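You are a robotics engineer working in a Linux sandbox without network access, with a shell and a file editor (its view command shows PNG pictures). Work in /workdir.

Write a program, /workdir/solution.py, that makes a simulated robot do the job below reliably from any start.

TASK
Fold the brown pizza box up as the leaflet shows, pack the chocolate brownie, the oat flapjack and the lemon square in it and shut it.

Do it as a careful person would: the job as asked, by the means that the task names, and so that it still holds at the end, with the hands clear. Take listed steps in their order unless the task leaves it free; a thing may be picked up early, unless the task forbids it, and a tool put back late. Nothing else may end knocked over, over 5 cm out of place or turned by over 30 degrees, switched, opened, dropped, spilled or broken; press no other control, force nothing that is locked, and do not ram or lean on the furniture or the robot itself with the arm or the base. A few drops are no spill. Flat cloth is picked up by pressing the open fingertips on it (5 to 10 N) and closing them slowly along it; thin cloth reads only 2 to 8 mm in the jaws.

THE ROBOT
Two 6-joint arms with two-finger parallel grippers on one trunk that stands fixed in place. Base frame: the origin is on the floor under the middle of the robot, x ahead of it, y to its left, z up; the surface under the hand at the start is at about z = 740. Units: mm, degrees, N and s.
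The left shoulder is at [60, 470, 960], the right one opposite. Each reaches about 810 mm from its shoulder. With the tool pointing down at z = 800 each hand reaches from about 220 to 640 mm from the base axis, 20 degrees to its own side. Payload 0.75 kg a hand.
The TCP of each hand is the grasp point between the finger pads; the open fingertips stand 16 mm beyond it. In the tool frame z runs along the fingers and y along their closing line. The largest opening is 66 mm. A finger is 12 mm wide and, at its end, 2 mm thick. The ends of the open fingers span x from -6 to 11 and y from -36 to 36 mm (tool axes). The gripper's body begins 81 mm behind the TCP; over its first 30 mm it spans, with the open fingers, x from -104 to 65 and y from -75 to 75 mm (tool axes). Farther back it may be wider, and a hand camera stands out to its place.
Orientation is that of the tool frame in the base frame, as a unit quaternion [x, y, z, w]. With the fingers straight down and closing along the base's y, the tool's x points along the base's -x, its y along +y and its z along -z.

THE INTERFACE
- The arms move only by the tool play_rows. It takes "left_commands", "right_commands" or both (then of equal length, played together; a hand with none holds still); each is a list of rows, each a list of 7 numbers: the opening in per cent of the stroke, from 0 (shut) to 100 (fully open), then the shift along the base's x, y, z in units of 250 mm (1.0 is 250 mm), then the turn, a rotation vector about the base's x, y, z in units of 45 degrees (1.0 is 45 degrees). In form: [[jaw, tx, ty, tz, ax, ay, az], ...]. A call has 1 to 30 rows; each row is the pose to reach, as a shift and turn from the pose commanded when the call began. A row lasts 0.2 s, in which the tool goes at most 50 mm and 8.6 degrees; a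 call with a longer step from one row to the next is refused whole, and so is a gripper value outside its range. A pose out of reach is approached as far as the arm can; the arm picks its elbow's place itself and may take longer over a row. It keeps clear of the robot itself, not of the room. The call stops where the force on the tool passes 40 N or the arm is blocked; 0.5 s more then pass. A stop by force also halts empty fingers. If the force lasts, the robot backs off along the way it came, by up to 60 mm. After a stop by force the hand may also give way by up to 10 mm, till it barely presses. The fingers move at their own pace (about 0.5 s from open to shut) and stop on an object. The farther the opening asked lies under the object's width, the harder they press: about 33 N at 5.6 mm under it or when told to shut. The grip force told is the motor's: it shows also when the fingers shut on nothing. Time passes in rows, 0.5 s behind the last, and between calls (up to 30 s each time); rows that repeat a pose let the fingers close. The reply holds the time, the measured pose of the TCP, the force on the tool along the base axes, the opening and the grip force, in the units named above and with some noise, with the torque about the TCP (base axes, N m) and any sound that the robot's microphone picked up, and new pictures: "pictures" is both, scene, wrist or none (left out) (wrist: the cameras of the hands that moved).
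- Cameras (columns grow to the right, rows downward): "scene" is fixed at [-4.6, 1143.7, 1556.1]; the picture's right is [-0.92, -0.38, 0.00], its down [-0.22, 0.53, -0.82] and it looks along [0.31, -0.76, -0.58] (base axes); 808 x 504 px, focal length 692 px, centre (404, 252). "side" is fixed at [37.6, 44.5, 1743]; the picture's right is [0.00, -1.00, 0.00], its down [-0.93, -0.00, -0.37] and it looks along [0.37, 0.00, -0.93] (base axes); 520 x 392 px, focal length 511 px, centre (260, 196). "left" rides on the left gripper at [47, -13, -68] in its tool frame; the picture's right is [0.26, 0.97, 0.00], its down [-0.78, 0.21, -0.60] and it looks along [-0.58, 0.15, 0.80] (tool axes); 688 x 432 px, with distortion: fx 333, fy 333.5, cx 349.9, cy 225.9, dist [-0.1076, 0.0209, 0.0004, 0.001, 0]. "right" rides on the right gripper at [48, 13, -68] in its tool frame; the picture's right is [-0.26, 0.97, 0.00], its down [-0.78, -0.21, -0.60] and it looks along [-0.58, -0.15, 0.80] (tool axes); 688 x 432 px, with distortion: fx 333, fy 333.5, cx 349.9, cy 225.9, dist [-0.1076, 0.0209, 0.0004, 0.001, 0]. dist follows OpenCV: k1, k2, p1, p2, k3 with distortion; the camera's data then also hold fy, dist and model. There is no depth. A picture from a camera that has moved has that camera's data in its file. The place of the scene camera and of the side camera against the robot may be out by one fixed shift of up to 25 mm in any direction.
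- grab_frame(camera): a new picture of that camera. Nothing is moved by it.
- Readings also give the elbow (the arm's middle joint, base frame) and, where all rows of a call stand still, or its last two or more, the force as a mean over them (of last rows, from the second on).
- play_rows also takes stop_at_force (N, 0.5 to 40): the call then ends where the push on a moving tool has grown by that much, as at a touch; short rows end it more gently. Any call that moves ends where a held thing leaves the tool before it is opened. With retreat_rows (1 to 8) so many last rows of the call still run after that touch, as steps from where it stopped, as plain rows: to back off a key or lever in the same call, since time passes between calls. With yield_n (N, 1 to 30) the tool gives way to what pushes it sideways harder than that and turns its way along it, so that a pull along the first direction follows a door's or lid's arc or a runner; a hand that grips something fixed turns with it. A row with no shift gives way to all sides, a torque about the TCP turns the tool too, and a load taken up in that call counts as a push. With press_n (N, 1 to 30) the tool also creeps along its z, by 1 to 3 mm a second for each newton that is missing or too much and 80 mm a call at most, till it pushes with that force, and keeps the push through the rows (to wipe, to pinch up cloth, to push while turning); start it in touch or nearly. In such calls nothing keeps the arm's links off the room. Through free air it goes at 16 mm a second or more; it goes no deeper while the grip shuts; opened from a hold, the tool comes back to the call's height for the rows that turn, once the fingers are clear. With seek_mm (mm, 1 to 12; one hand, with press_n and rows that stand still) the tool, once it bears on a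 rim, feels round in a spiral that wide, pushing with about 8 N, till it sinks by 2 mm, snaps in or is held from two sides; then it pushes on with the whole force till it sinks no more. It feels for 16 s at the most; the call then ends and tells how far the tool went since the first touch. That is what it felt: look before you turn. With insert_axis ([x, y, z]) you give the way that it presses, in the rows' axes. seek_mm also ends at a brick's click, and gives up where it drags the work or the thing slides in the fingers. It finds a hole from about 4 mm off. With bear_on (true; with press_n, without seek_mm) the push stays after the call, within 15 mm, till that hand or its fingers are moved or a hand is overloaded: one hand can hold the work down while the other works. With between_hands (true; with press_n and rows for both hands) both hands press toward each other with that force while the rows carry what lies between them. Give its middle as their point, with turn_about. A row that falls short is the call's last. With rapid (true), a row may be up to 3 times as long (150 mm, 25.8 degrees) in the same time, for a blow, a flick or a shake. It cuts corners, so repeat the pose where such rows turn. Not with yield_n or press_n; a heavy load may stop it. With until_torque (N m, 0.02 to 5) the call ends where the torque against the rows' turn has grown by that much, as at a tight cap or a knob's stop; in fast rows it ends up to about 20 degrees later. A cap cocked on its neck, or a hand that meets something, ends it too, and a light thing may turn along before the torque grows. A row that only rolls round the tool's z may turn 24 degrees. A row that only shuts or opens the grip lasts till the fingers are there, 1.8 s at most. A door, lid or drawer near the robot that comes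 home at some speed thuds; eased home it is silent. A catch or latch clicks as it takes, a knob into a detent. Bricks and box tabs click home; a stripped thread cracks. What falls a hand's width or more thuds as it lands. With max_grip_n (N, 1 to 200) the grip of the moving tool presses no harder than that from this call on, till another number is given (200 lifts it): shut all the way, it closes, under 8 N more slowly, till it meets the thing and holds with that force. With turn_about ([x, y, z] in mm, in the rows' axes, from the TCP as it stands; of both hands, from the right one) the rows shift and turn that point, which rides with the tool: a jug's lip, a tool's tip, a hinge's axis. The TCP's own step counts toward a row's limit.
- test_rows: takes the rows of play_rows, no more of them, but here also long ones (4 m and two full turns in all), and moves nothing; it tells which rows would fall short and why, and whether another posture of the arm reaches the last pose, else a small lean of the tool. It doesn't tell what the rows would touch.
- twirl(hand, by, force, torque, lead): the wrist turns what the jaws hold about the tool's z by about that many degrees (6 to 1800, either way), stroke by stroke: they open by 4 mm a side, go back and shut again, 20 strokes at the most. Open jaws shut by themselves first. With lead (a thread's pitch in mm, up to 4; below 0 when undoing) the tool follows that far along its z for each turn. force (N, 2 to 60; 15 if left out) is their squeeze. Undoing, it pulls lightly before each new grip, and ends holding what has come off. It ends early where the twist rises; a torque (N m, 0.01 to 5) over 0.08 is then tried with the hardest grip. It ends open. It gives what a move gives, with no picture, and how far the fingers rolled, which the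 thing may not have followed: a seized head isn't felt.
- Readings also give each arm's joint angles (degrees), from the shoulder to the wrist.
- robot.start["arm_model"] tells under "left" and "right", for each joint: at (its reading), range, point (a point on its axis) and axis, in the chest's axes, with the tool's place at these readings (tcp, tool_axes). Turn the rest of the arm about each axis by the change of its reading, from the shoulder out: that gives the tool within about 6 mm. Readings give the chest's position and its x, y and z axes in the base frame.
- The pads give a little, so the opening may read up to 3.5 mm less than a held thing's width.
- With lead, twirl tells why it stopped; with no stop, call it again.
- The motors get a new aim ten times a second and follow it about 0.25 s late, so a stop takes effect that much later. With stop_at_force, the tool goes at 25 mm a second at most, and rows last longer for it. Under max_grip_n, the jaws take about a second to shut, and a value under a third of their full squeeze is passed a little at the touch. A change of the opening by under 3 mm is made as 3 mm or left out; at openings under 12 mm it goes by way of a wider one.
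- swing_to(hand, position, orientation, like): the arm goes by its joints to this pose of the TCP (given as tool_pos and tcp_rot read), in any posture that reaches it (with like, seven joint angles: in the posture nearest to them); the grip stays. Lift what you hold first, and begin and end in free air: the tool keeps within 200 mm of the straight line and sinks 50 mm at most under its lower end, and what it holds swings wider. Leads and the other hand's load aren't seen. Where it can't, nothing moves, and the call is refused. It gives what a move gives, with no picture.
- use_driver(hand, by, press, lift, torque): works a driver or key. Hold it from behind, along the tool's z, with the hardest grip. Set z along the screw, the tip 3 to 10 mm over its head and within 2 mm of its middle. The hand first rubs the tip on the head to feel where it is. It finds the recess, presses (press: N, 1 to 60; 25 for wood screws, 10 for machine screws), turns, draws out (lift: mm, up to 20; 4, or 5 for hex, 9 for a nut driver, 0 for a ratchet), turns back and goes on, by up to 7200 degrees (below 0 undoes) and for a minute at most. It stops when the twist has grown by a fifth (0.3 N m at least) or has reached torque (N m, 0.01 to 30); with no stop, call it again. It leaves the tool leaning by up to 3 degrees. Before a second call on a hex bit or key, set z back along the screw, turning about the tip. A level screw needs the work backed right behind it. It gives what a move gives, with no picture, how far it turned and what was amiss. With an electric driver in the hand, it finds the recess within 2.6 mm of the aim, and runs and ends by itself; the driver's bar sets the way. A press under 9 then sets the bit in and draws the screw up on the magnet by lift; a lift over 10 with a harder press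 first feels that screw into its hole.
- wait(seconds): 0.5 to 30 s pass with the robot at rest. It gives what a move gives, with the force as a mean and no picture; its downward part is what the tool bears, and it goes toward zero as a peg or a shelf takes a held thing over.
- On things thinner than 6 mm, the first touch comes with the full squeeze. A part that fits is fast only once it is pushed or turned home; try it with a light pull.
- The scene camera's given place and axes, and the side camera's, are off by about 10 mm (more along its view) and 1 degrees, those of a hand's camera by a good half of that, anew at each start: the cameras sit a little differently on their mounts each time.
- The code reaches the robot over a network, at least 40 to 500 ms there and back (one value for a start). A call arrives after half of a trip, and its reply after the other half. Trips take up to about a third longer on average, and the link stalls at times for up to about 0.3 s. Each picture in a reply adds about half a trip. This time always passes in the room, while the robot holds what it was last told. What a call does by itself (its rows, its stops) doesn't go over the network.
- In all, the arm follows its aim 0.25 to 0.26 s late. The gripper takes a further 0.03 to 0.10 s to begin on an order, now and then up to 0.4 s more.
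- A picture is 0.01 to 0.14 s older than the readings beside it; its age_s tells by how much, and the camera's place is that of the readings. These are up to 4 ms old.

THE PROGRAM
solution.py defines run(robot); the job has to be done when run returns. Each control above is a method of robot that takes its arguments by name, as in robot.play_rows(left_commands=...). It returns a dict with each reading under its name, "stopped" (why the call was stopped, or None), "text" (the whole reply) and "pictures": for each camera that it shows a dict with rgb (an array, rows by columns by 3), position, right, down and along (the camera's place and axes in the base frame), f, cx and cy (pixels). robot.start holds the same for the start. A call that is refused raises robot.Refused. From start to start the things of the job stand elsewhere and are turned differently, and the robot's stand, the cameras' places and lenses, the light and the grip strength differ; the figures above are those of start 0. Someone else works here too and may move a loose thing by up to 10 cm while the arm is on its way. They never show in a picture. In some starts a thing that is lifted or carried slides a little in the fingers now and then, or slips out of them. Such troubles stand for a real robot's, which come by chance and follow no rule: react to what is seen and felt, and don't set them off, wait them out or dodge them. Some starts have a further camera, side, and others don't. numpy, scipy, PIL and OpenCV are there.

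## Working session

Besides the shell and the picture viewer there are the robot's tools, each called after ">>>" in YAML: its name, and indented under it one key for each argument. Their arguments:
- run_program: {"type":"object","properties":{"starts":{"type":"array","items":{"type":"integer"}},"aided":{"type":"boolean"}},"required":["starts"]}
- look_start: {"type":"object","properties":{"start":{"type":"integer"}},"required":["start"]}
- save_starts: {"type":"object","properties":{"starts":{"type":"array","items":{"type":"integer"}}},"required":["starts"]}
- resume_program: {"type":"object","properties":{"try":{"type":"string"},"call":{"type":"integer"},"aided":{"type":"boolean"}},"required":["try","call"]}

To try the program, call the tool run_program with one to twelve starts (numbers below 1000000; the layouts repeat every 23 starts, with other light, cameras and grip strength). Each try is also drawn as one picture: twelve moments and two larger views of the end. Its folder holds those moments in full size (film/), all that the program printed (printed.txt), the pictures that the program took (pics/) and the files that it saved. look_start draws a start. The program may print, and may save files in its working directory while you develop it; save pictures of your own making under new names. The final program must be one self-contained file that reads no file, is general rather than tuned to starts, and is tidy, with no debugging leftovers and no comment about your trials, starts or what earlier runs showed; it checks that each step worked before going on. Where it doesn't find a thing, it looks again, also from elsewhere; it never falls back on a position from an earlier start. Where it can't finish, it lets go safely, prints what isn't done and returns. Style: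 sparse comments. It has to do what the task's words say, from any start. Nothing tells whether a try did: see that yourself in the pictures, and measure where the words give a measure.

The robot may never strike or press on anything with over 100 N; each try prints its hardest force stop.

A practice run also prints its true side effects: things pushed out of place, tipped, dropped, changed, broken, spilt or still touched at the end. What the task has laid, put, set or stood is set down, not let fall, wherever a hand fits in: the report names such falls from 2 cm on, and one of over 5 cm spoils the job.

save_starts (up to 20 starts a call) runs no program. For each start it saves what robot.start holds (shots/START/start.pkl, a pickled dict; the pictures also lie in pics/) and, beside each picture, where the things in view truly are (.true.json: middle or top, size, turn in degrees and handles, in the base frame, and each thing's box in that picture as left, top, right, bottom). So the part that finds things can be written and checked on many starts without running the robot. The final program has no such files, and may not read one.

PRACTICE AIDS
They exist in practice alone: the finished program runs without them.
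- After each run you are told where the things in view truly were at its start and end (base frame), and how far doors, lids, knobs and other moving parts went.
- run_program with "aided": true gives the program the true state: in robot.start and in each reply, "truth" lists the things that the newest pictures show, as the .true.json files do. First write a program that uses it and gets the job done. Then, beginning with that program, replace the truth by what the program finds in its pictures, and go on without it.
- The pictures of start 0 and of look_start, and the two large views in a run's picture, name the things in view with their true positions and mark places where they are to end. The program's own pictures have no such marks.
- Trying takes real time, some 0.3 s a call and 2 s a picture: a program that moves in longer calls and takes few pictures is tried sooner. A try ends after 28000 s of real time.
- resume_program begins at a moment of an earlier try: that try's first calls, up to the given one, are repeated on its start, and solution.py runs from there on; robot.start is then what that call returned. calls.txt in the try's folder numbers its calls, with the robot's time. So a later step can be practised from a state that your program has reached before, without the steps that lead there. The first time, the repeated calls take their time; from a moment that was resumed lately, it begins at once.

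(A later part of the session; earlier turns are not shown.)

View /workdir/tmp/a.png

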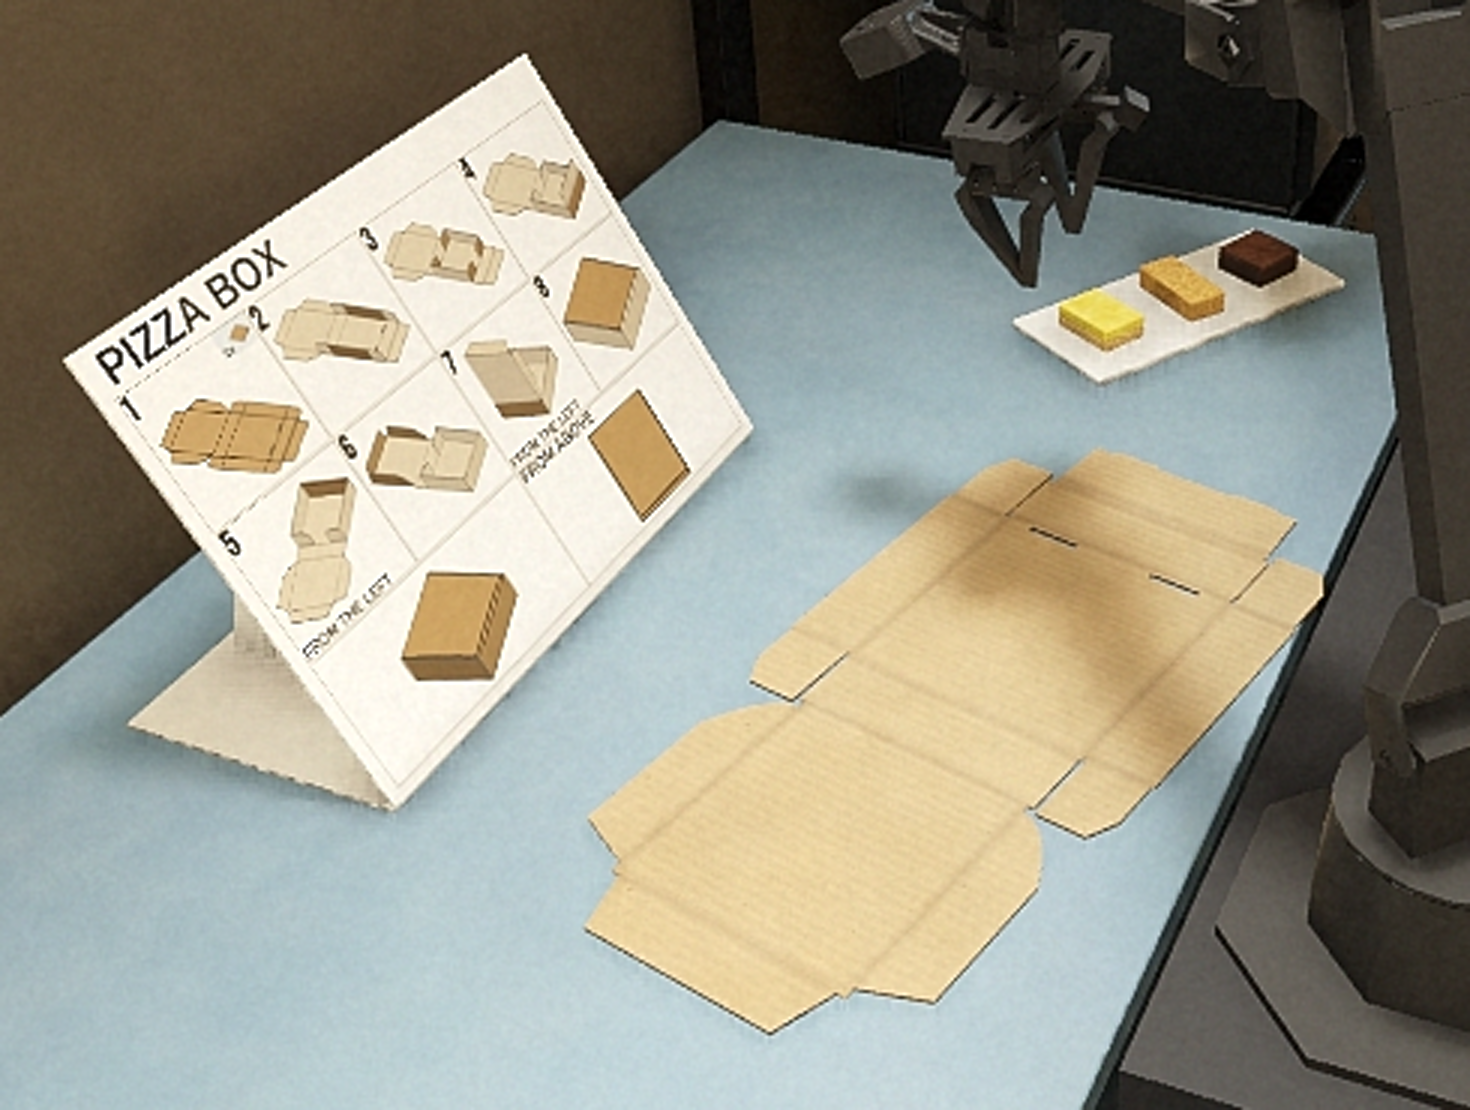

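View /workdir/tmp/b.png

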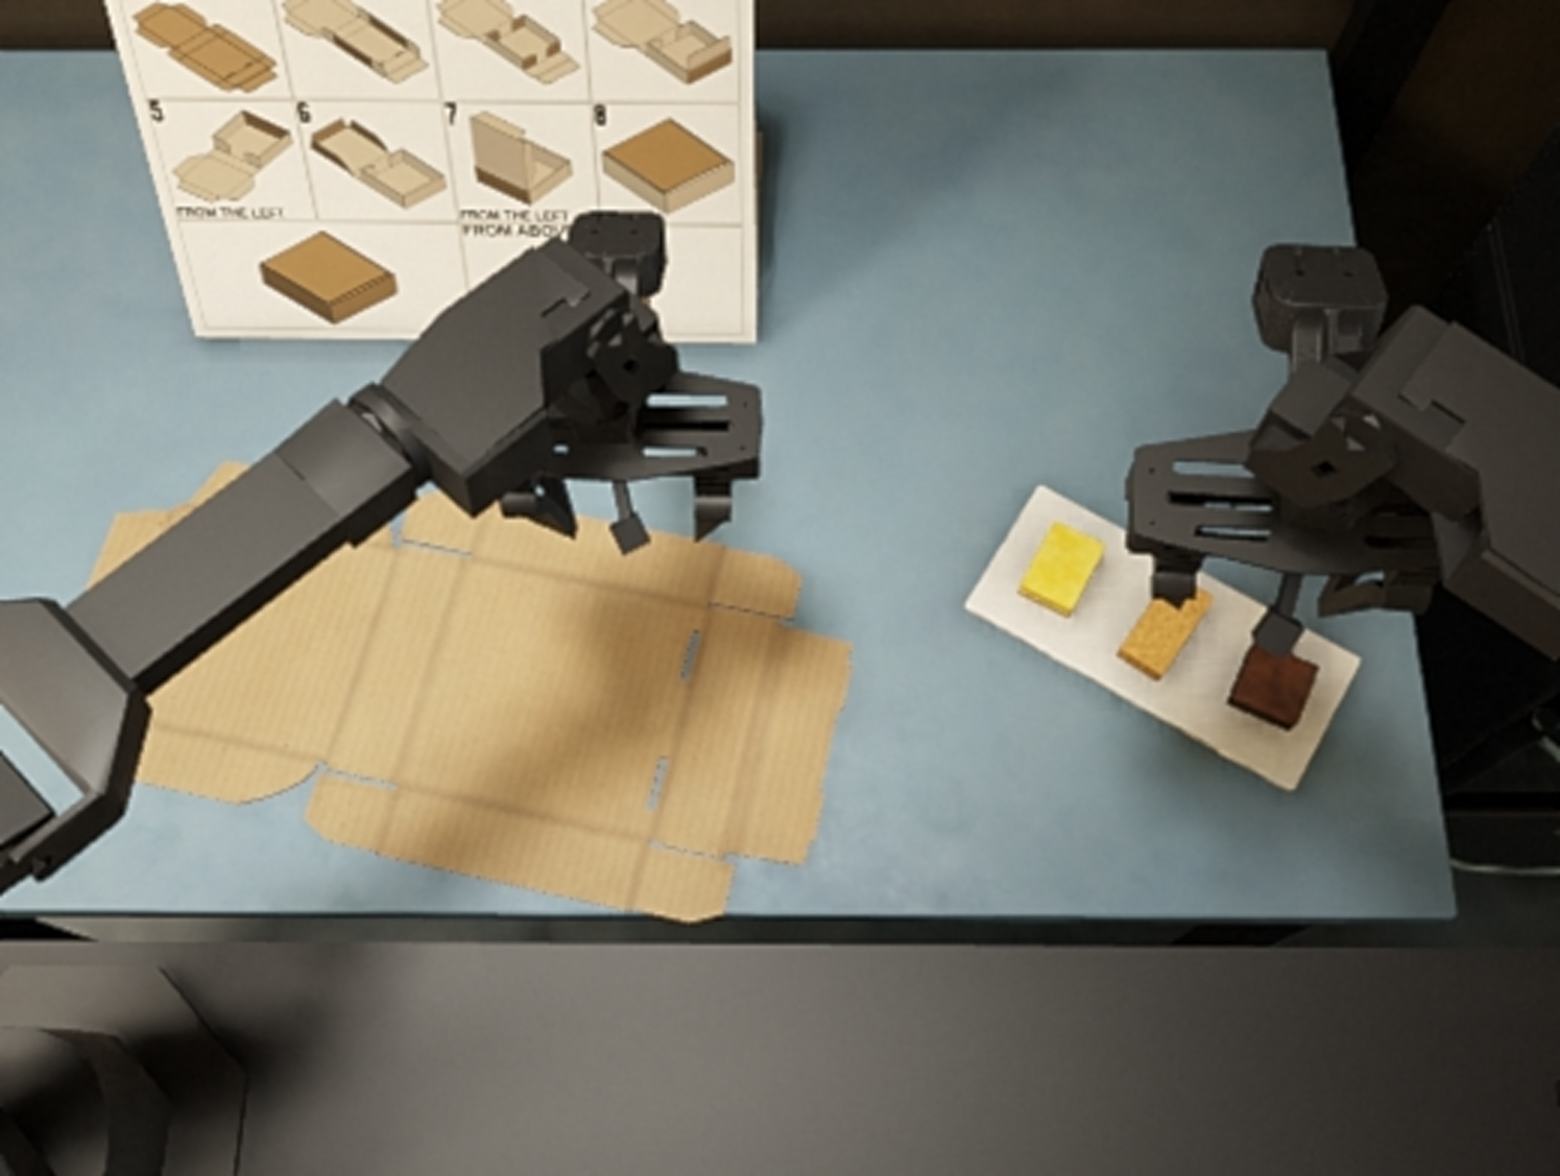

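View /workdir/tmp/c.png

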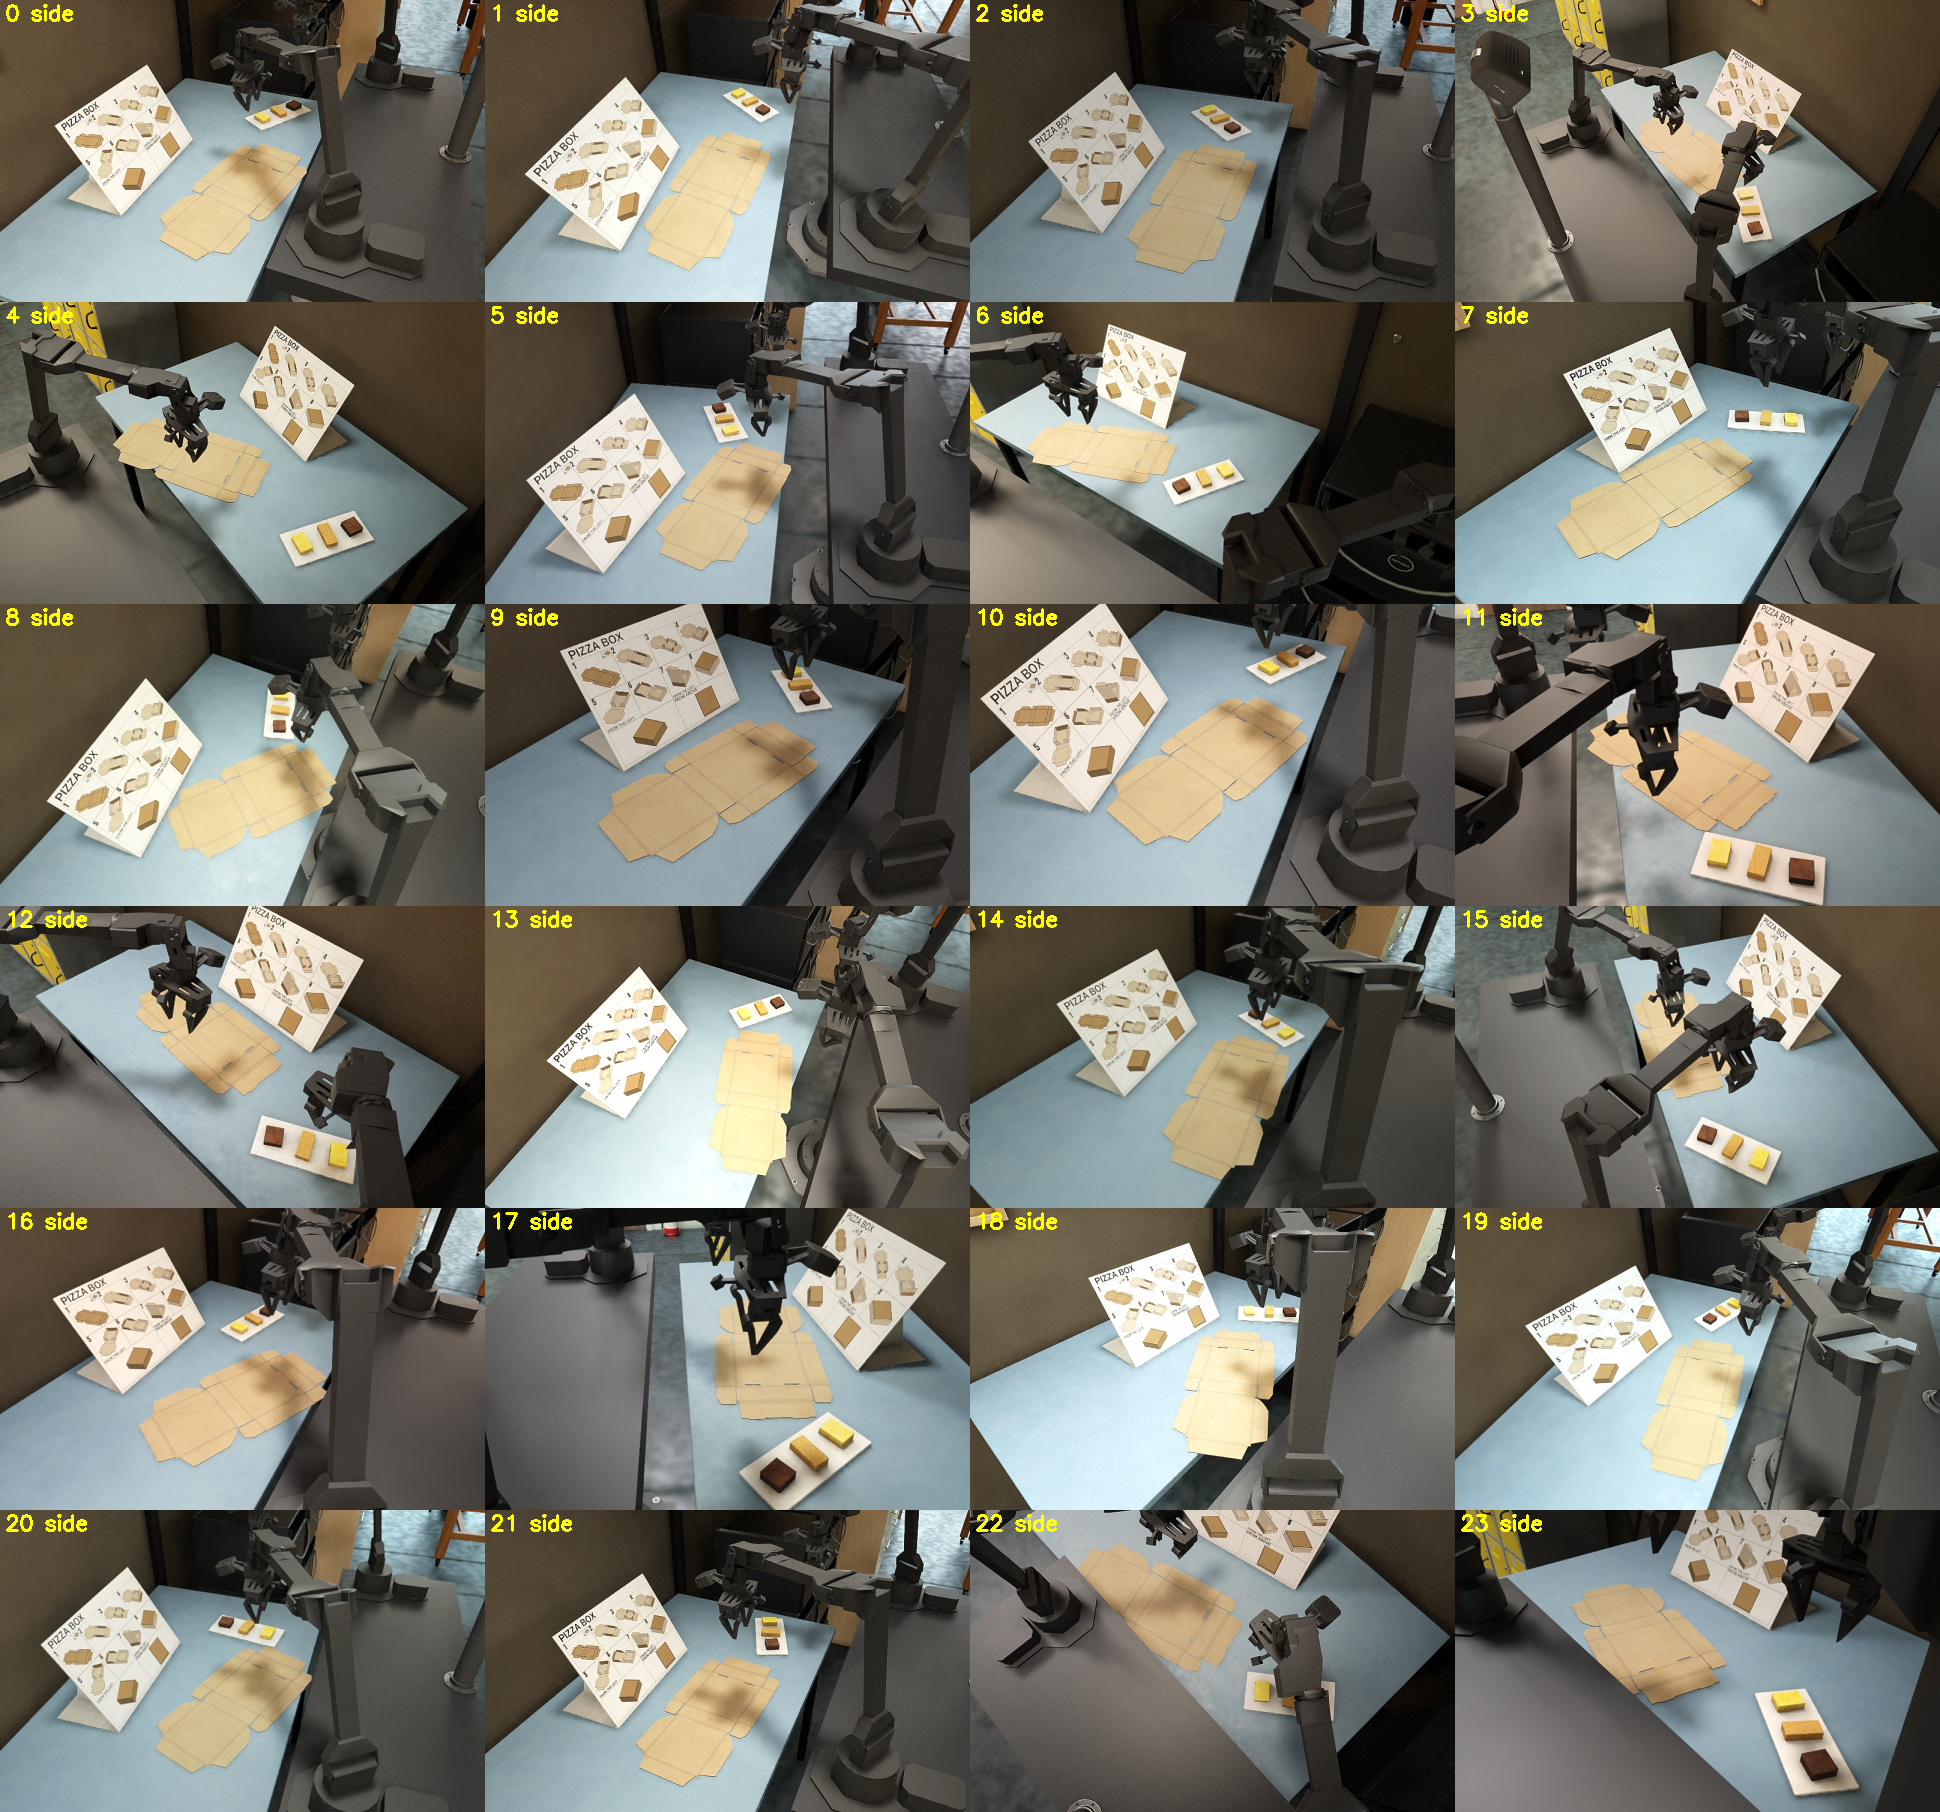

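```bash
cd /workdir; python3 - <<'E'
import json,glob,numpy as np,pickle,cv2
acc={}
for i in range(40):
    th={}
    for f in glob.glob(f'/workdir/shots/{i}/pics/*.true.json'):
        for t in json.load(open(f))['things']: th[t['name']]=t
    b=th['brown pizza box']; c=np.array(b['centre']); 
    if 'brown pizza box left back ear' in th and 'brown pizza box left front ear' in th:
        d=np.array(th['brown pizza box left back ear']['centre'])-np.array(th['brown pizza box left front ear']['centre'])
        yaw=np.arctan2(-d[0],d[1])
    else: continue
    R=np.array([[np.cos(yaw),-np.sin(yaw),0],[np.sin(yaw),np.cos(yaw),0],[0,0,1]])
    for n,t in th.items():
        if 'pivot' in t:
            acc.setdefault(n,[]).append(np.r_[R.T@(np.array(t['centre'])-c),R.T@(np.array(t['pivot'])-c),R.T@np.array(t['axis']),R.T@(np.array(t['handles'][0])-c) if 'handles' in t else [0,0,0],t['shut_open']])
        elif n=='leaflet': print(i,t, R.T@(np.array(t['centre'])-c))
np.set_printoptions(suppress=True,precision=1,linewidth=200)
for n,v in sorted(acc.items()): print(n[16:].ljust(18),len(v),np.mean(v,0))
ims=[]
for i in range(24):
    s=pickle.load(open(f'shots/{i}/start.pkl','rb'))
    p=s['pictures']['side']
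    print(i,p['position'],p['along'],p['f'],p['rgb'].shape,s['pictures']['scene']['position'],s['pictures']['scene']['f'],s['left_tool_pos'],s['right_tool_pos'],s['chest position'])
    im=cv2.resize(p['rgb'][:,:,::-1],(460,347),interpolation=cv2.INTER_AREA)
    cv2.putText(im,str(i),(5,20),0,0.7,(0,255,255),2)
    ims.append(im)
cv2.imwrite('tmp/c.png',np.vstack([np.hstack(ims[i*4:i*4+4]) for i in range(6)]))
E
```

```text
30 {'name': 'leaflet', 'centre': [763.0, 210.0, 873.0], 'size': [420.0, 193.0, 265.0], 'yaw': -94.0, 'tilt': 0, 'foot_top_z': [740.0, 1005.0], 'box': [43, 226, 423, 472]} [271.20506454 -48.46455375 132.        ]
back wall          40 [ -0.2 113.3   0.   -0.1  89.    0.    1.   -0.    0.    0.    0.    0.   90.    0. ]
front wall         40 [  -0.1 -113.3    0.    -0.1  -89.3    0.    -1.     0.     0.     0.     0.     0.    90.     0. ]
inner wall         37 [  -0.  -167.6    0.    -0.1 -144.1    0.    -1.     0.     0.     0.  -183.4    0.    90.     0. ]
left back ear      40 [-108.2  112.5    0.  -108.8   85.6    0.     1.    -0.     0.   -98.4  133.1    0.    90.     0. ]
left front ear     40 [-108.2 -115.1    0.  -108.9  -85.7    0.    -1.     0.     0.   -98.4 -137.8    0.    90.     0. ]
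left lid wing      20 [ -98.3  224.5    0.   -79.7  221.2    0.     0.     1.     0.  -111.7  235.1    0.    90.     0. ]
left side          40 [-108.2   -0.1    0.   -84.1   -0.1    0.     0.     1.     0.     0.     0.     0.    90.     0. ]
lid                14 [ -0.3 221.2   0.   -0.2 137.1   0.    1.   -0.    0.    0.    0.    0.   90.    0. ]
right back ear     24 [107.9 112.6   0.  108.7  85.7   0.    1.   -0.    0.  103.7 133.2   0.   90.    0. ]
right front ear    29 [ 107.8 -115.     0.   108.6  -85.6    0.    -1.     0.     0.   103.6 -137.8    0.    90.     0. ]
right side         38 [108.1  -0.    0.   84.   -0.1   0.   -0.   -1.    0.    0.    0.    0.   90.    0. ]
wall top           39 [  -0.2 -140.8    0.    -0.  -137.1    0.    -1.     0.     0.     0.     0.     0.    90.     0. ]
0 [  37.6   44.5 1743. ] [ 0.4  0.  -0.9] 510.8 (392, 520, 3) [  -4.6 1143.7 1556.1] 692.4 [389.7, 147.1, 974.5] [312.9, -163.6, 1059.9] [0.0, -0.2, 960.3]
1 [ 193.5  429.  1743.1] [ 0.3 -0.2 -0.9] 431.4 (392, 520, 3) [ 335.8  928.2 1459.9] 476.7 [341.6, 239.6, 1039.5] [340.4, -86.7, 985.5] [0.0, 0.1, 960.1]
2 [ 477.4  326.7 1769.4] [-0.  -0.2 -1. ] 371.9 (392, 520, 3) [ 145.6 1175.5 1545.5] 692.4 [312.3, 166.1, 1072.7] [321.9, -142.7, 1000.5] [-0.1, 0.1, 960.1]
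3 [ 666.2  181.7 1772.4] [-0.3 -0.1 -1. ] 410.2 (392, 520, 3) [-204.  -883.3 2064.6] 692.4 [271.5, 99.1, 1056.4] [353.0, -223.7, 1064.7] [-0.1, -0.0, 960.0]
4 [ 112.5  371.3 2288.6] [ 0.2 -0.1 -1. ] 538.5 (392, 520, 3) [ -27.3 -575.4 1784.4] 692.4 [328.4, 129.7, 1007.8] [322.9, -717.9, 973.3] [0.1, 0.0, 960.1]
5 [ 117.   360.3 2075.3] [ 0.3 -0.2 -0.9] 538.5 (392, 520, 3) [ 332.2 1114.4 1625.1] 692.4 [382.4, 166.1, 975.0] [362.0, -206.1, 993.0] [0.1, -0.2, 959.9]
6 [ 669.5  207.9 1963.7] [-0.2 -0.  -1. ] 538.5 (392, 520, 3) [-153.6 -567.5 1662.7] 612.1 [318.1, 154.8, 1060.2] [346.0, -693.8, 1061.6] [-0.1, -0.1, 960.0]
7 [ 133.6  554.3 2073.4] [ 0.2 -0.3 -0.9] 538.5 (392, 520, 3) [  80.3  923.2 1413.7] 601.0 [343.8, 236.4, 1053.8] [283.2, -53.2, 1030.3] [0.1, 0.0, 960.0]
8 [ 108.3   31.  1722.8] [ 0.3  0.1 -0.9] 520.5 (392, 520, 3) [ 239.2  608.3 1613.8] 496.5 [337.2, 102.2, 990.2] [362.5, -206.3, 1016.5] [-0.1, -0.2, 959.9]
9 [  69.2  287.5 2092.1] [ 0.3 -0.1 -0.9] 538.5 (392, 520, 3) [  69.5  834.3 1388. ] 666.3 [378.8, 174.6, 1002.9] [272.9, -93.1, 1060.7] [0.2, -0.0, 960.0]
10 [ 173.   266.7 1804.9] [ 0.1 -0.2 -1. ] 420.1 (392, 520, 3) [ 145.6  846.  1422.8] 662.8 [338.0, 102.5, 1006.1] [367.2, -197.5, 998.1] [0.0, 0.0, 960.2]
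11 [ 174.9  316.9 1739.4] [ 0.3 -0.2 -0.9] 375.1 (392, 520, 3) [ 313.1 -579.9 1439.6] 689.3 [266.6, 112.9, 1071.4] [336.0, -105.7, 1008.6] [-0.0, -0.1, 959.8]
12 [ 491.5   23.7 2132.2] [-0. -0. -1.] 538.5 (392, 520, 3) [  51.4 -368.9 1564.9] 576.1 [339.1, 98.3, 1012.0] [375.4, -279.4, 967.3] [0.1, -0.1, 959.8]
13 [ 213.3   92.7 2102.6] [ 0.2 -0.  -1. ] 538.5 (392, 520, 3) [ 310.   540.3 1600.4] 449.3 [284.3, 49.1, 1055.6] [308.1, -173.2, 1074.0] [0.1, -0.0, 960.1]
14 [ 122.5 -100.  1688.3] [ 0.3  0.1 -1. ] 386.2 (392, 520, 3) [  95.   713.7 1380.6] 490.0 [331.7, 120.3, 1013.5] [397.4, -286.1, 1026.2] [0.0, 0.1, 960.1]
15 [  24.3 -238.6 2056.6] [ 0.3  0.2 -0.9] 501.2 (392, 520, 3) [ 139.1 -809.9 1769. ] 692.4 [345.4, 68.0, 966.3] [379.5, -280.8, 1075.5] [0.1, 0.0, 960.0]
16 [ 140.4  380.1 2036. ] [ 0.2 -0.3 -0.9] 529.9 (392, 520, 3) [ 104.7  706.9 1380.1] 516.9 [344.1, 74.8, 1008.6] [336.6, -246.4, 1041.7] [-0.1, 0.0, 959.9]
17 [ 535.6   96.6 1766.6] [-0.1 -0.1 -1. ] 337.8 (392, 520, 3) [ 266.8 -695.3 1327.6] 650.8 [339.8, 92.4, 1021.1] [366.3, -199.9, 1003.4] [-0.0, -0.1, 960.1]
18 [ 524.7  130.8 1789.8] [-0.1 -0.1 -1. ] 390.8 (392, 520, 3) [  16.2  699.5 1351. ] 494.5 [333.0, 116.7, 1025.3] [369.6, -192.2, 1015.0] [-0.0, 0.0, 959.9]
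19 [ 696.3   -4.7 1775.2] [-0.2 -0.  -1. ] 486.6 (392, 520, 3) [ 273.8  675.8 1485.7] 451.0 [339.2, 97.4, 1030.5] [375.3, -284.3, 969.2] [-0.0, 0.1, 960.1]
20 [   1.7 -141.3 2039. ] [ 0.3  0.1 -0.9] 538.5 (392, 520, 3) [ 114.4  975.1 1596.2] 692.4 [345.0, 71.4, 1003.4] [460.5, -370.5, 1006.7] [-0.0, 0.1, 959.8]
21 [ 140.1  190.5 1721.1] [ 0.3 -0.1 -0.9] 452.4 (392, 520, 3) [  89.  1124.4 1565.2] 692.4 [432.3, 272.4, 1018.2] [332.6, -116.8, 1022.3] [0.0, -0.1, 960.0]
22 [ 755.5  479.  2087.6] [-0.3 -0.2 -0.9] 538.5 (392, 520, 3) [ 132.9 -115.9 1764.3] 592.8 [359.4, 306.7, 1033.9] [348.8, -52.7, 1036.1] [-0.1, 0.1, 960.2]
23 [ 169.8  249.3 1783.3] [ 0.2 -0.2 -1. ] 404.4 (392, 520, 3) [-121.  -478.5 1337.3] 692.4 [276.0, 85.0, 1066.7] [361.9, -207.6, 1016.1] [-0.1, 0.0, 960.1]
```

View /workdir/tmp/c.png

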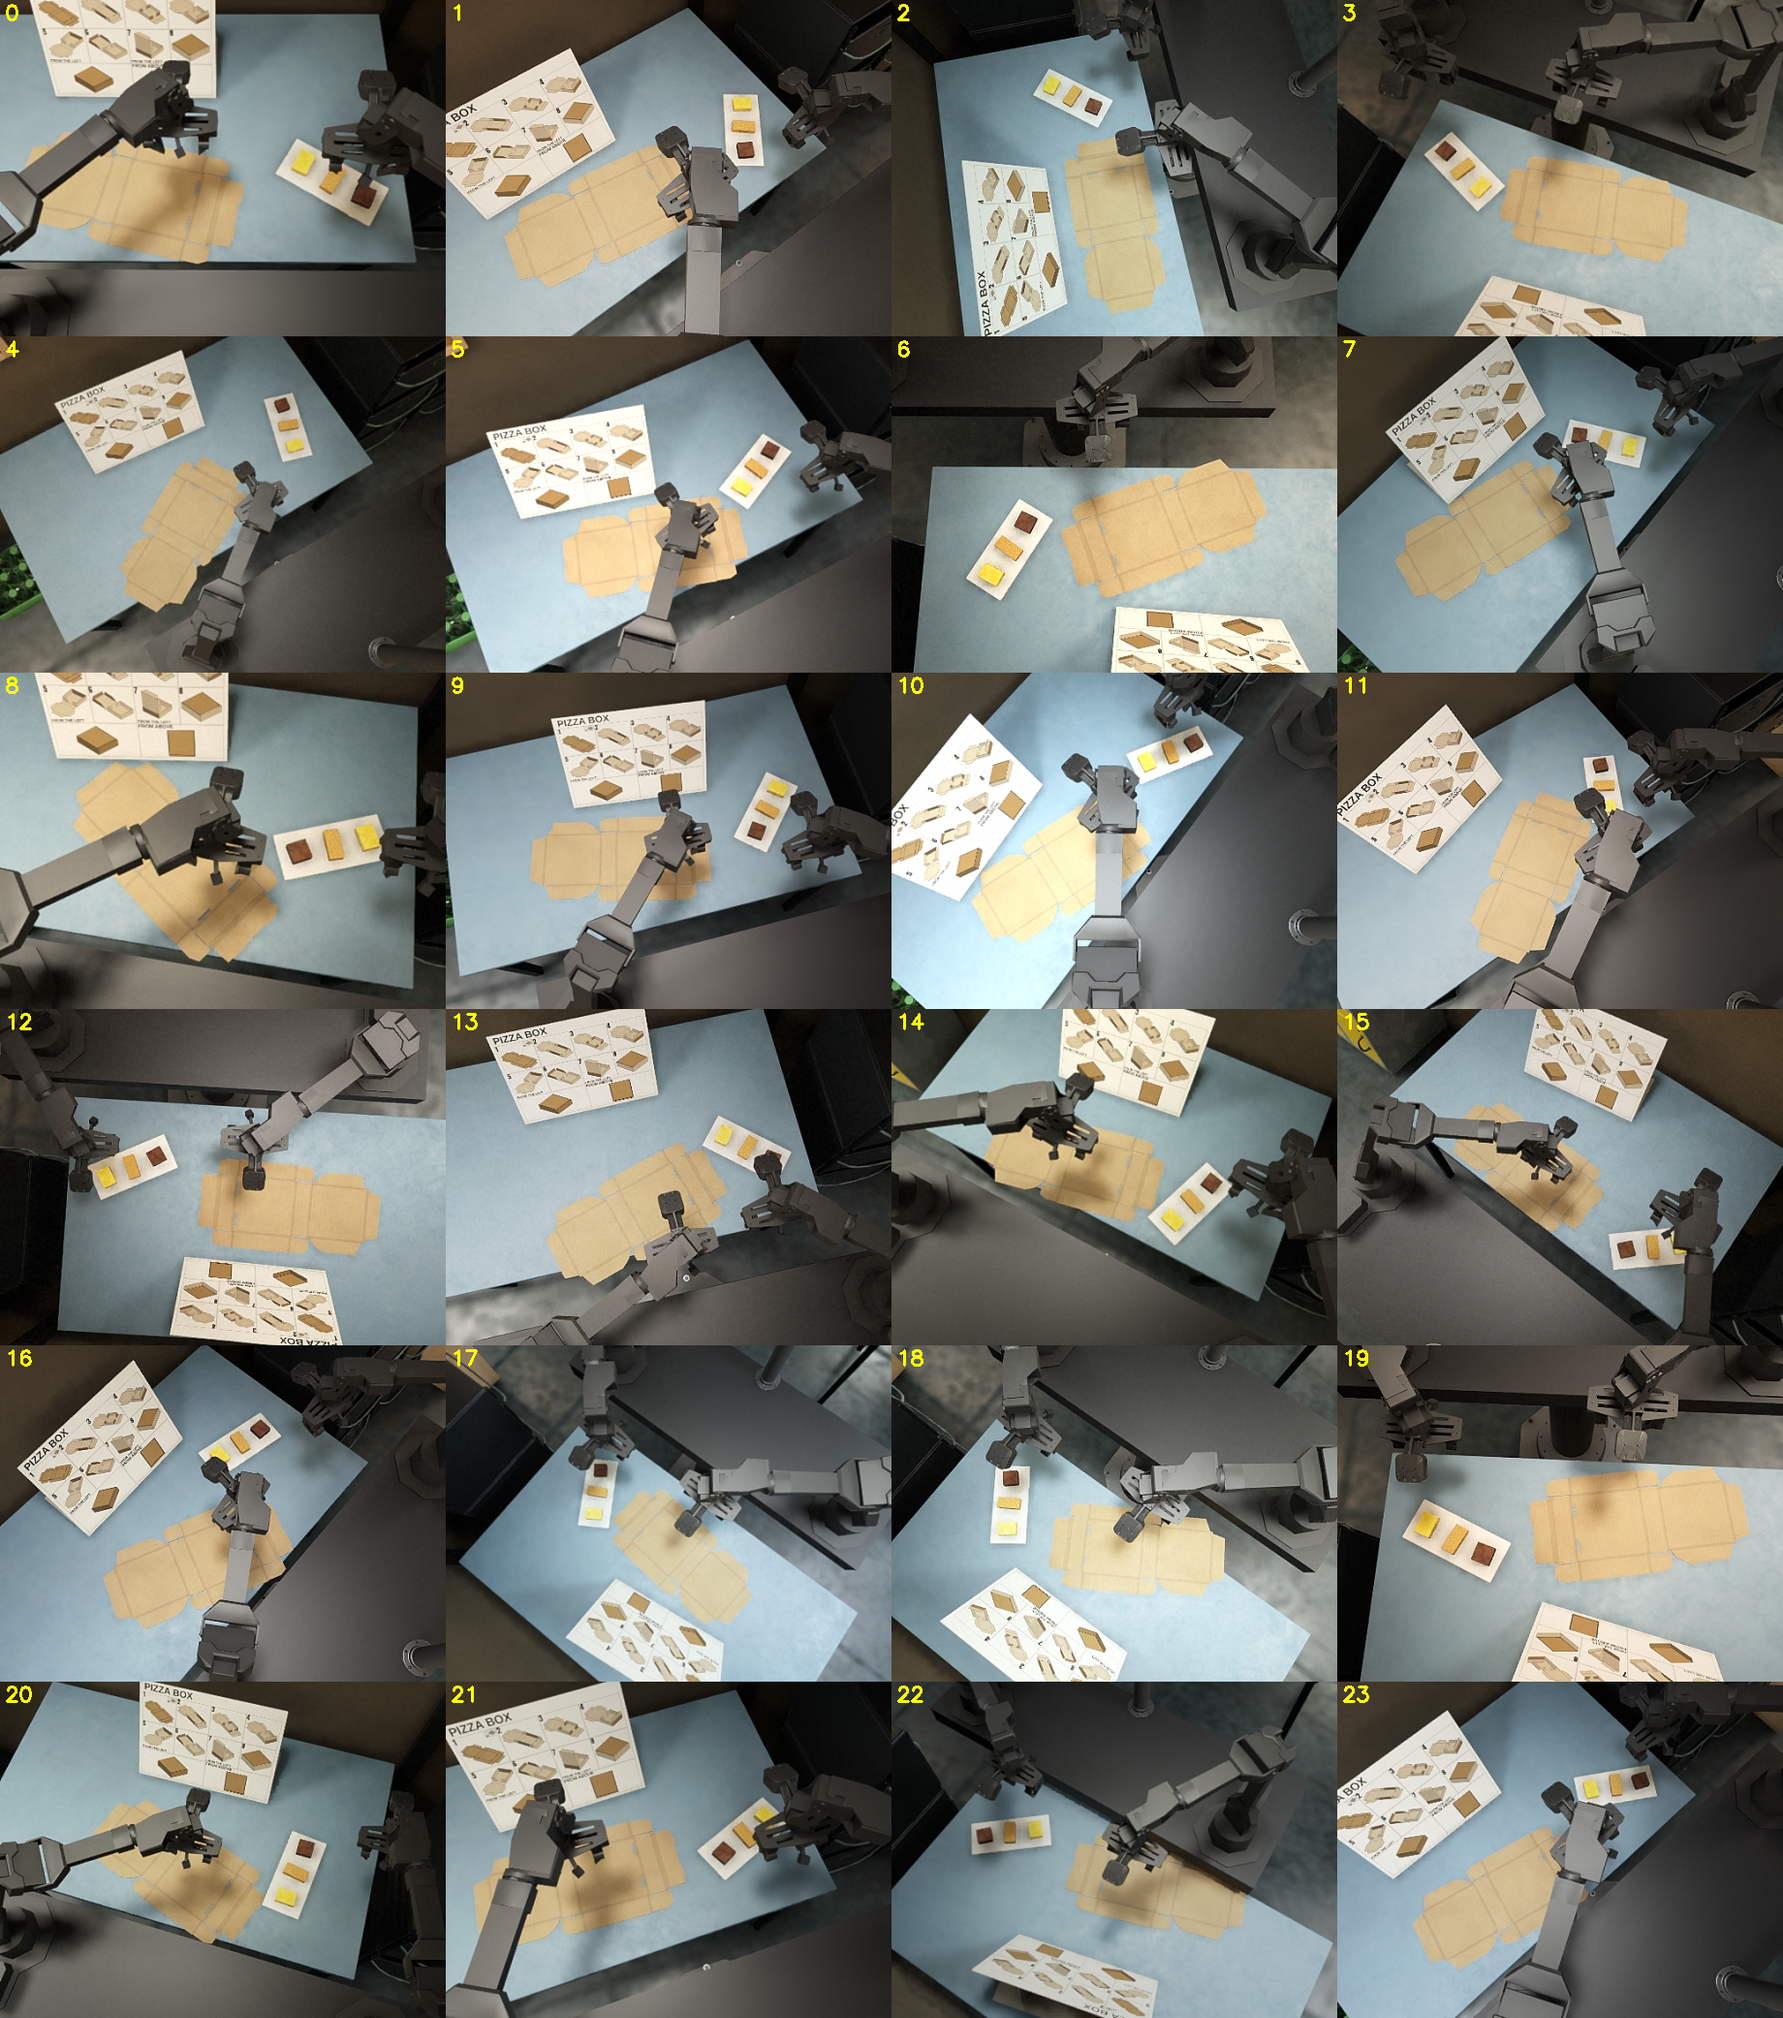

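```bash
cd /workdir; mkdir -p dev; cat > dev/base0.py <<'E'
import numpy as np, cv2, pickle
from scipy.spatial.transform import Rotation as Rot
np.set_printoptions(suppress=True, precision=1, linewidth=200)
def unit(v):
    v=np.asarray(v,float); return v/np.linalg.norm(v)
def frame(z,y):
    z=unit(z); y=np.asarray(y,float); y=unit(y-z*(y@z)); return np.c_[np.cross(y,z),y,z]
class Bot:
    def __init__(s,robot):
        s.r=robot; s.last=robot.start; s.log=[]
        s.p={h:np.array(s.last[h+'_tool_pos']) for h in('left','right')}
        s.R={h:Rot.from_quat(s.last[h+'_tcp_rot']).as_matrix() for h in('left','right')}
        s.j={h:s.last[h+'_grip_width']/.66 for h in('left','right')}
        s.truth={}
        s.note(robot.start)
    def note(s,r):
        if 'left_tool_pos' in r: s.last=r
        s.log.append({k:v for k,v in r.items()})
        t=r.get('truth')
        if t:
            if isinstance(t,dict): t=t.get('things',t)
            for x in t: s.truth[x['name'].replace('brown pizza ','').replace('box ','')]=x
        return r
    def pos(s,h): return np.array(s.last[h+'_tool_pos'])
    def rot(s,h): return Rot.from_quat(s.last[h+'_tcp_rot']).as_matrix()
    def go(s,h,p=None,R=None,jaw=None,v=40,hold=1,**kw):
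        p=s.p[h] if p is None else np.array(p,float); R=s.R[h] if R is None else R
        jaw=s.j[h] if jaw is None else jaw
        while True:
            d=p-s.p[h]; w=Rot.from_matrix(R@s.R[h].T).as_rotvec(degrees=True)
            n=int(max(1,np.ceil(np.linalg.norm(d)/v),np.ceil(np.linalg.norm(w)/8)))
            m=min(n,30-hold)
            rows=[[jaw,*(d*k/n/250),*(w*k/n/45)] for k in list(range(1,m+1))+[m]*hold]
            r=s.note(s.r.play_rows(**{h+'_commands':rows},**kw))
            s.p[h]=s.p[h]+d*m/n; s.R[h]=Rot.from_rotvec(w*m/n,degrees=True).as_matrix()@s.R[h]; s.j[h]=jaw
            if r['stopped']:
                print('STOP',r['stopped']); s.p[h]=s.pos(h); s.R[h]=s.rot(h); break
            if m==n: break
        print(h,'cmd',s.p[h],'err',s.pos(h)-s.p[h],Rot.from_matrix(s.rot(h)@s.R[h].T).as_rotvec(degrees=True),'F',r[h+'_force'],'w',r[h+'_grip_width'],'t',r['t'])
        return r
    def save(s): pickle.dump(s.log,open('log.pkl','wb'))
E
cat > dev/e1.py <<'E'
def run(robot):
    b=Bot(robot)
    print(robot.start.get('truth'))
    print([m for m in dir(robot) if not m.startswith('_')])
    r=b.go('left',[480,250,1000],frame([0.45,0,-.9],[0,1,0]),pictures='wrist'); print(r['text']); print({k:v for k,v in r.items() if k not in('text','pictures')})
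    r=b.go('left',[560,280,950],frame([0.3,0,-.9],[0,1,0]),pictures='wrist')
    r=b.go('left',[560,400,950],frame([0.3,0,-.9],[0,1,0]),pictures='wrist')
    r=b.go('left',[560,160,950],frame([0.3,0,-.9],[0,1,0]),pictures='wrist')
    r=b.go('left',[380,250,1000],frame([-.5,0,-.9],[0,1,0]),jaw=0,pictures='both')
    r=b.go('left',[330,200,900],frame([-.3,0,-.9],[0,1,0]),jaw=0,pictures='wrist')
    r=b.go('left',[330,450,900],frame([-.3,0,-.9],[0,1,0]),jaw=0,pictures='wrist')
    r=b.note(robot.grab_frame(camera='side')); print(r['text'], r.keys())
    r=robot.test_rows(right_commands=[[100,0.2,1.5,-1,0,0,0]]); print(r['text'], r.keys())
    b.save()
E
cat dev/base0.py dev/e1.py > solution.py
```

```text
(no output)
```

>>> run_program:
  starts: [0]
  aided: true

```text
start 0: the program ran to its end; ended at 13 s after 9 calls; force stops 0; side effects: none; picture: runs/003_start0/film.png
truly, at the start (base frame, mm): brown pizza box middle [359.0, 222.0, 741.0], turned -12.0 degrees; chocolate brownie middle [361.0, -261.0, 758.0], turned -26.0 degrees; brown pizza box inside top [359.0, 224.0, 743.0], turned -12.0 degrees; oat flapjack middle [403.0, -193.0, 757.0], turned -36.0 degrees; lemon square middle [445.0, -125.0, 757.0], turned -29.0 degrees; brown pizza box front wall middle [335.0, 112.0, 741.0], turned to -0.0 degrees (shut 90.0, open 0.0); brown pizza box right front ear middle [440.0, 87.0, 741.0], turned to -0.0 degrees (shut 90.0, open 0.0); brown pizza box wall top middle [329.0, 85.0, 741.0], turned to -0.0 degrees (shut 90.0, open 0.0); brown pizza box right side middle [464.0, 200.0, 741.0], turned to 0.0 degrees (shut 90.0, open 0.0); brown pizza box inner wall middle [323.0, 59.0, 741.0], turned to 0.0 degrees (shut 90.0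, open 0.0); brown pizza box left front ear middle [229.0, 133.0, 741.0], turned to -0.0 degrees (shut 90.0, open 0.0); brown pizza box left side middle [253.0, 245.0, 741.0], turned to 0.0 degrees (shut 90.0, open 0.0); brown pizza box back wall middle [382.0, 333.0, 741.0], turned to -0.0 degrees (shut 90.0, open 0.0); brown pizza box right back ear middle [488.0, 310.0, 741.0], turned to 0.0 degrees (shut 90.0, open 0.0); white serving board middle [403.0, -193.0, 744.0], turned -32.0 degrees; brown pizza box left back ear middle [277.0, 355.0, 741.0], turned to 0.0 degrees (shut 90.0, open 0.0)
truly, at the end (base frame, mm): brown pizza box middle [359.0, 222.0, 741.0], turned -12.0 degrees; chocolate brownie middle [361.0, -261.0, 758.0], turned -26.0 degrees; brown pizza box inside top [359.0, 224.0, 743.0], turned -12.0 degrees; oat flapjack middle [403.0, -193.0, 757.0], turned -36.0 degrees; lemon square middle [445.0, -125.0, 757.0], turned -29.0 degrees; brown pizza box left lid wing middle [310.0, 462.0, 741.0], turned to 0.0 degrees (shut 90.0, open 0.0); brown pizza box lid middle [405.0, 439.0, 741.0], turned to 0.0 degrees (shut 90.0, open 0.0); brown pizza box left back ear middle [277.0, 355.0, 741.0], turned to 0.0 degrees (shut 90.0, open 0.0); brown pizza box back wall middle [382.0, 333.0, 741.0], turned to -0.0 degrees (shut 90.0, open 0.0); brown pizza box lid flap middle [427.0, 540.0, 741.0], turned to 0.0 degrees (shut 90.0, open 0.0); brown pizza box right lid wing middle [502.0, 421.0, 741.0], turned to 0.0 degrees (shut 90.0, open 0.0); brown pizza box right back ear middle [488.0, 310.0, 741.0], turned to 0.0 degrees (shut 90.0, open 0.0); brown pizza box left side middle [253.0, 245.0, 741.0], turned to 0.0 degrees (shut 90.0, open 0.0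); brown pizza box right side middle [464.0, 200.0, 741.0], turned to 0.0 degrees (shut 90.0, open 0.0); white serving board middle [403.0, -193.0, 744.0], turned -32.0 degrees; brown pizza box left front ear middle [229.0, 133.0, 741.0], turned to -0.0 degrees (shut 90.0, open 0.0)
truly, parts that move: brown pizza box front wall turns from 90 (shut) to 0 (open) degrees: -0 at the start, -0 to -0 on the way, -0 at the end; brown pizza box right front ear turns from 90 (shut) to 0 (open) degrees: -0 at the start, -0 to -0 on the way, -0 at the end; brown pizza box wall top turns from 90 (shut) to 0 (open) degrees: -0 at the start, -0 to -0 on the way, -0 at the end; brown pizza box right side turns from 90 (shut) to 0 (open) degrees: 0 at the start, 0 to 0 on the way, 0 at the end; brown pizza box inner wall turns from 90 (shut) to 0 (open) degrees: 0 at the start, 0 to 0 on the way, 0 at the end; brown pizza box left front ear turns from 90 (shut) to 0 (open) degrees: -0 at the start, -0 to -0 on the way, -0 at the end; brown pizza box left side turns from 90 (shut) to 0 (open) degrees: 0 at the start, 0 to 0 on the way, 0 at the end; brown pizza box back wall turns from 90 (shut) to 0 (open) degrees: -0 at the start, -0 to -0 on the way, -0 at the end
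.0], 'moves': 'turns', 'axis': [0.98, -0.21, 0.0], 'pivot': [377.0, 309.0, 741.0], 'now': -0.0, 'shut_open': [90.0, 0.0]}, {'name': 'leaflet', 'centre': [731.0, 298.0, 873.0], 'size': [420.0, 193.0, 265.0], 'yaw': -91.0, 'tilt': 0, 'foot_top_z': [740.0, 1005.0]}, {'name': 'brown pizza box right lid wing', 'centre': [502.0, 421.0, 741.0], 'handles': [[517.0, 429.0, 741.0]], 'moves': 'turns', 'axis': [-0.21, -0.98, 0.0], 'pivot': [483.0, 422.0, 741.0], 'now': 0.0, 'shut_open': [90.0, 0.0]}, {'name': 'brown pizza box right front ear', 'centre': [440.0, 87.0, 741.0], 'handles': [[431.0, 66.0, 741.0]], 'moves': 'turns', 'axis': [-0.98, 0.21, 0.0], 'pivot': [447.0, 116.0, 741.0], 'now': -0.0, 'shut_open': [90.0, 0.0]}, {'name': 'brown pizza box lid', 'centre': [405.0, 439.0, 741.0], 'moves': 'turns', 'axis': [0.98, -0.21, 0.0], 'pivot': [387.0, 356.0, 741.0], 'now': 0.0, 'shut_open': [90.0, 0.0]}, {'name': 'brown pizza box front wall', 'centre': [335.0, 112.0, 741.0], 'moves': 'turns', 'axis': [-0.98, 0.21, 0.0], 'pivot': [340.0, 135.0, 741.0], 'now': -0.0, 'shut_open': [90.0, 0.0]}, {'name': 'white serving board', 'centre': [403.0, -193.0, 744.0], 'size': [110.0, 250.0, 8.0], 'yaw': -32.0, 'tilt': 0, 'foot_top_z': [740.0, 748.0]}, {'name': 'brown pizza box wall top', 'centre': [329.0, 85.0, 741.0], 'moves': 'turns', 'axis': [-0.98, 0.21, 0.0], 'pivot': [330.0, 88.0, 741.0], 'now': -0.0, 'shut_open': [90.0, 0.0]}, {'name': 'brown pizza box left side', 'centre': [253.0, 245.0, 741.0], 'moves': 'turns', 'axis': [0.21, 0.98, 0.0], 'pivot': [277.0, 240.0, 741.0], 'now': 0.0, 'shut_open': [90.0, 0.0]}]}
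left cmd [560. 280. 950.] err [-2.5  0.9  1.1] [-0.5 -0.1 -0.1] F [-10.3, 4.0, -1.8] w 66.0 t 3.0
left cmd [560. 400. 950.] err [-0.5  1.  -5.5] [-0.3  1.2 -0.1] F [11.6, -1.6, 0.1] w 66.0 t 4.4
left cmd [560. 160. 950.] err [-3.2 -1.1 -1.7] [-0.1  0.1 -0.7] F [-12.0, 8.5, -2.0] w 66.0 t 6.6
left cmd [ 380.  250. 1000.] err [ 2.8 -0.4 -3.3] [0.4 0.5 0.4] F [7.4, -4.2, -0.4] w 0.0 t 8.6
left cmd [330. 200. 900.] err [-0.3  1.3  0. ] [0.3 0.6 0.4] F [7.9, -6.5, -1.5] w 0.0 t 10.3
left cmd [330. 450. 900.] err [-0.2  0.   3.3] [-0.8  0.2  0.5] F [8.0, -0.2, -2.5] w 0.0 t 12.5
taken dict_keys(['stopped', 'text', 'taken', 'truth', 'pictures'])
right hand would fall short: row 1 (row 1: the arm is stretched; short by 209.0 mm and 0.0 degrees; no clear posture reaches the last pose from here) dict_keys(['stopped', 'text', 'right hand would fall short', 'truth', 'pictures'])
```

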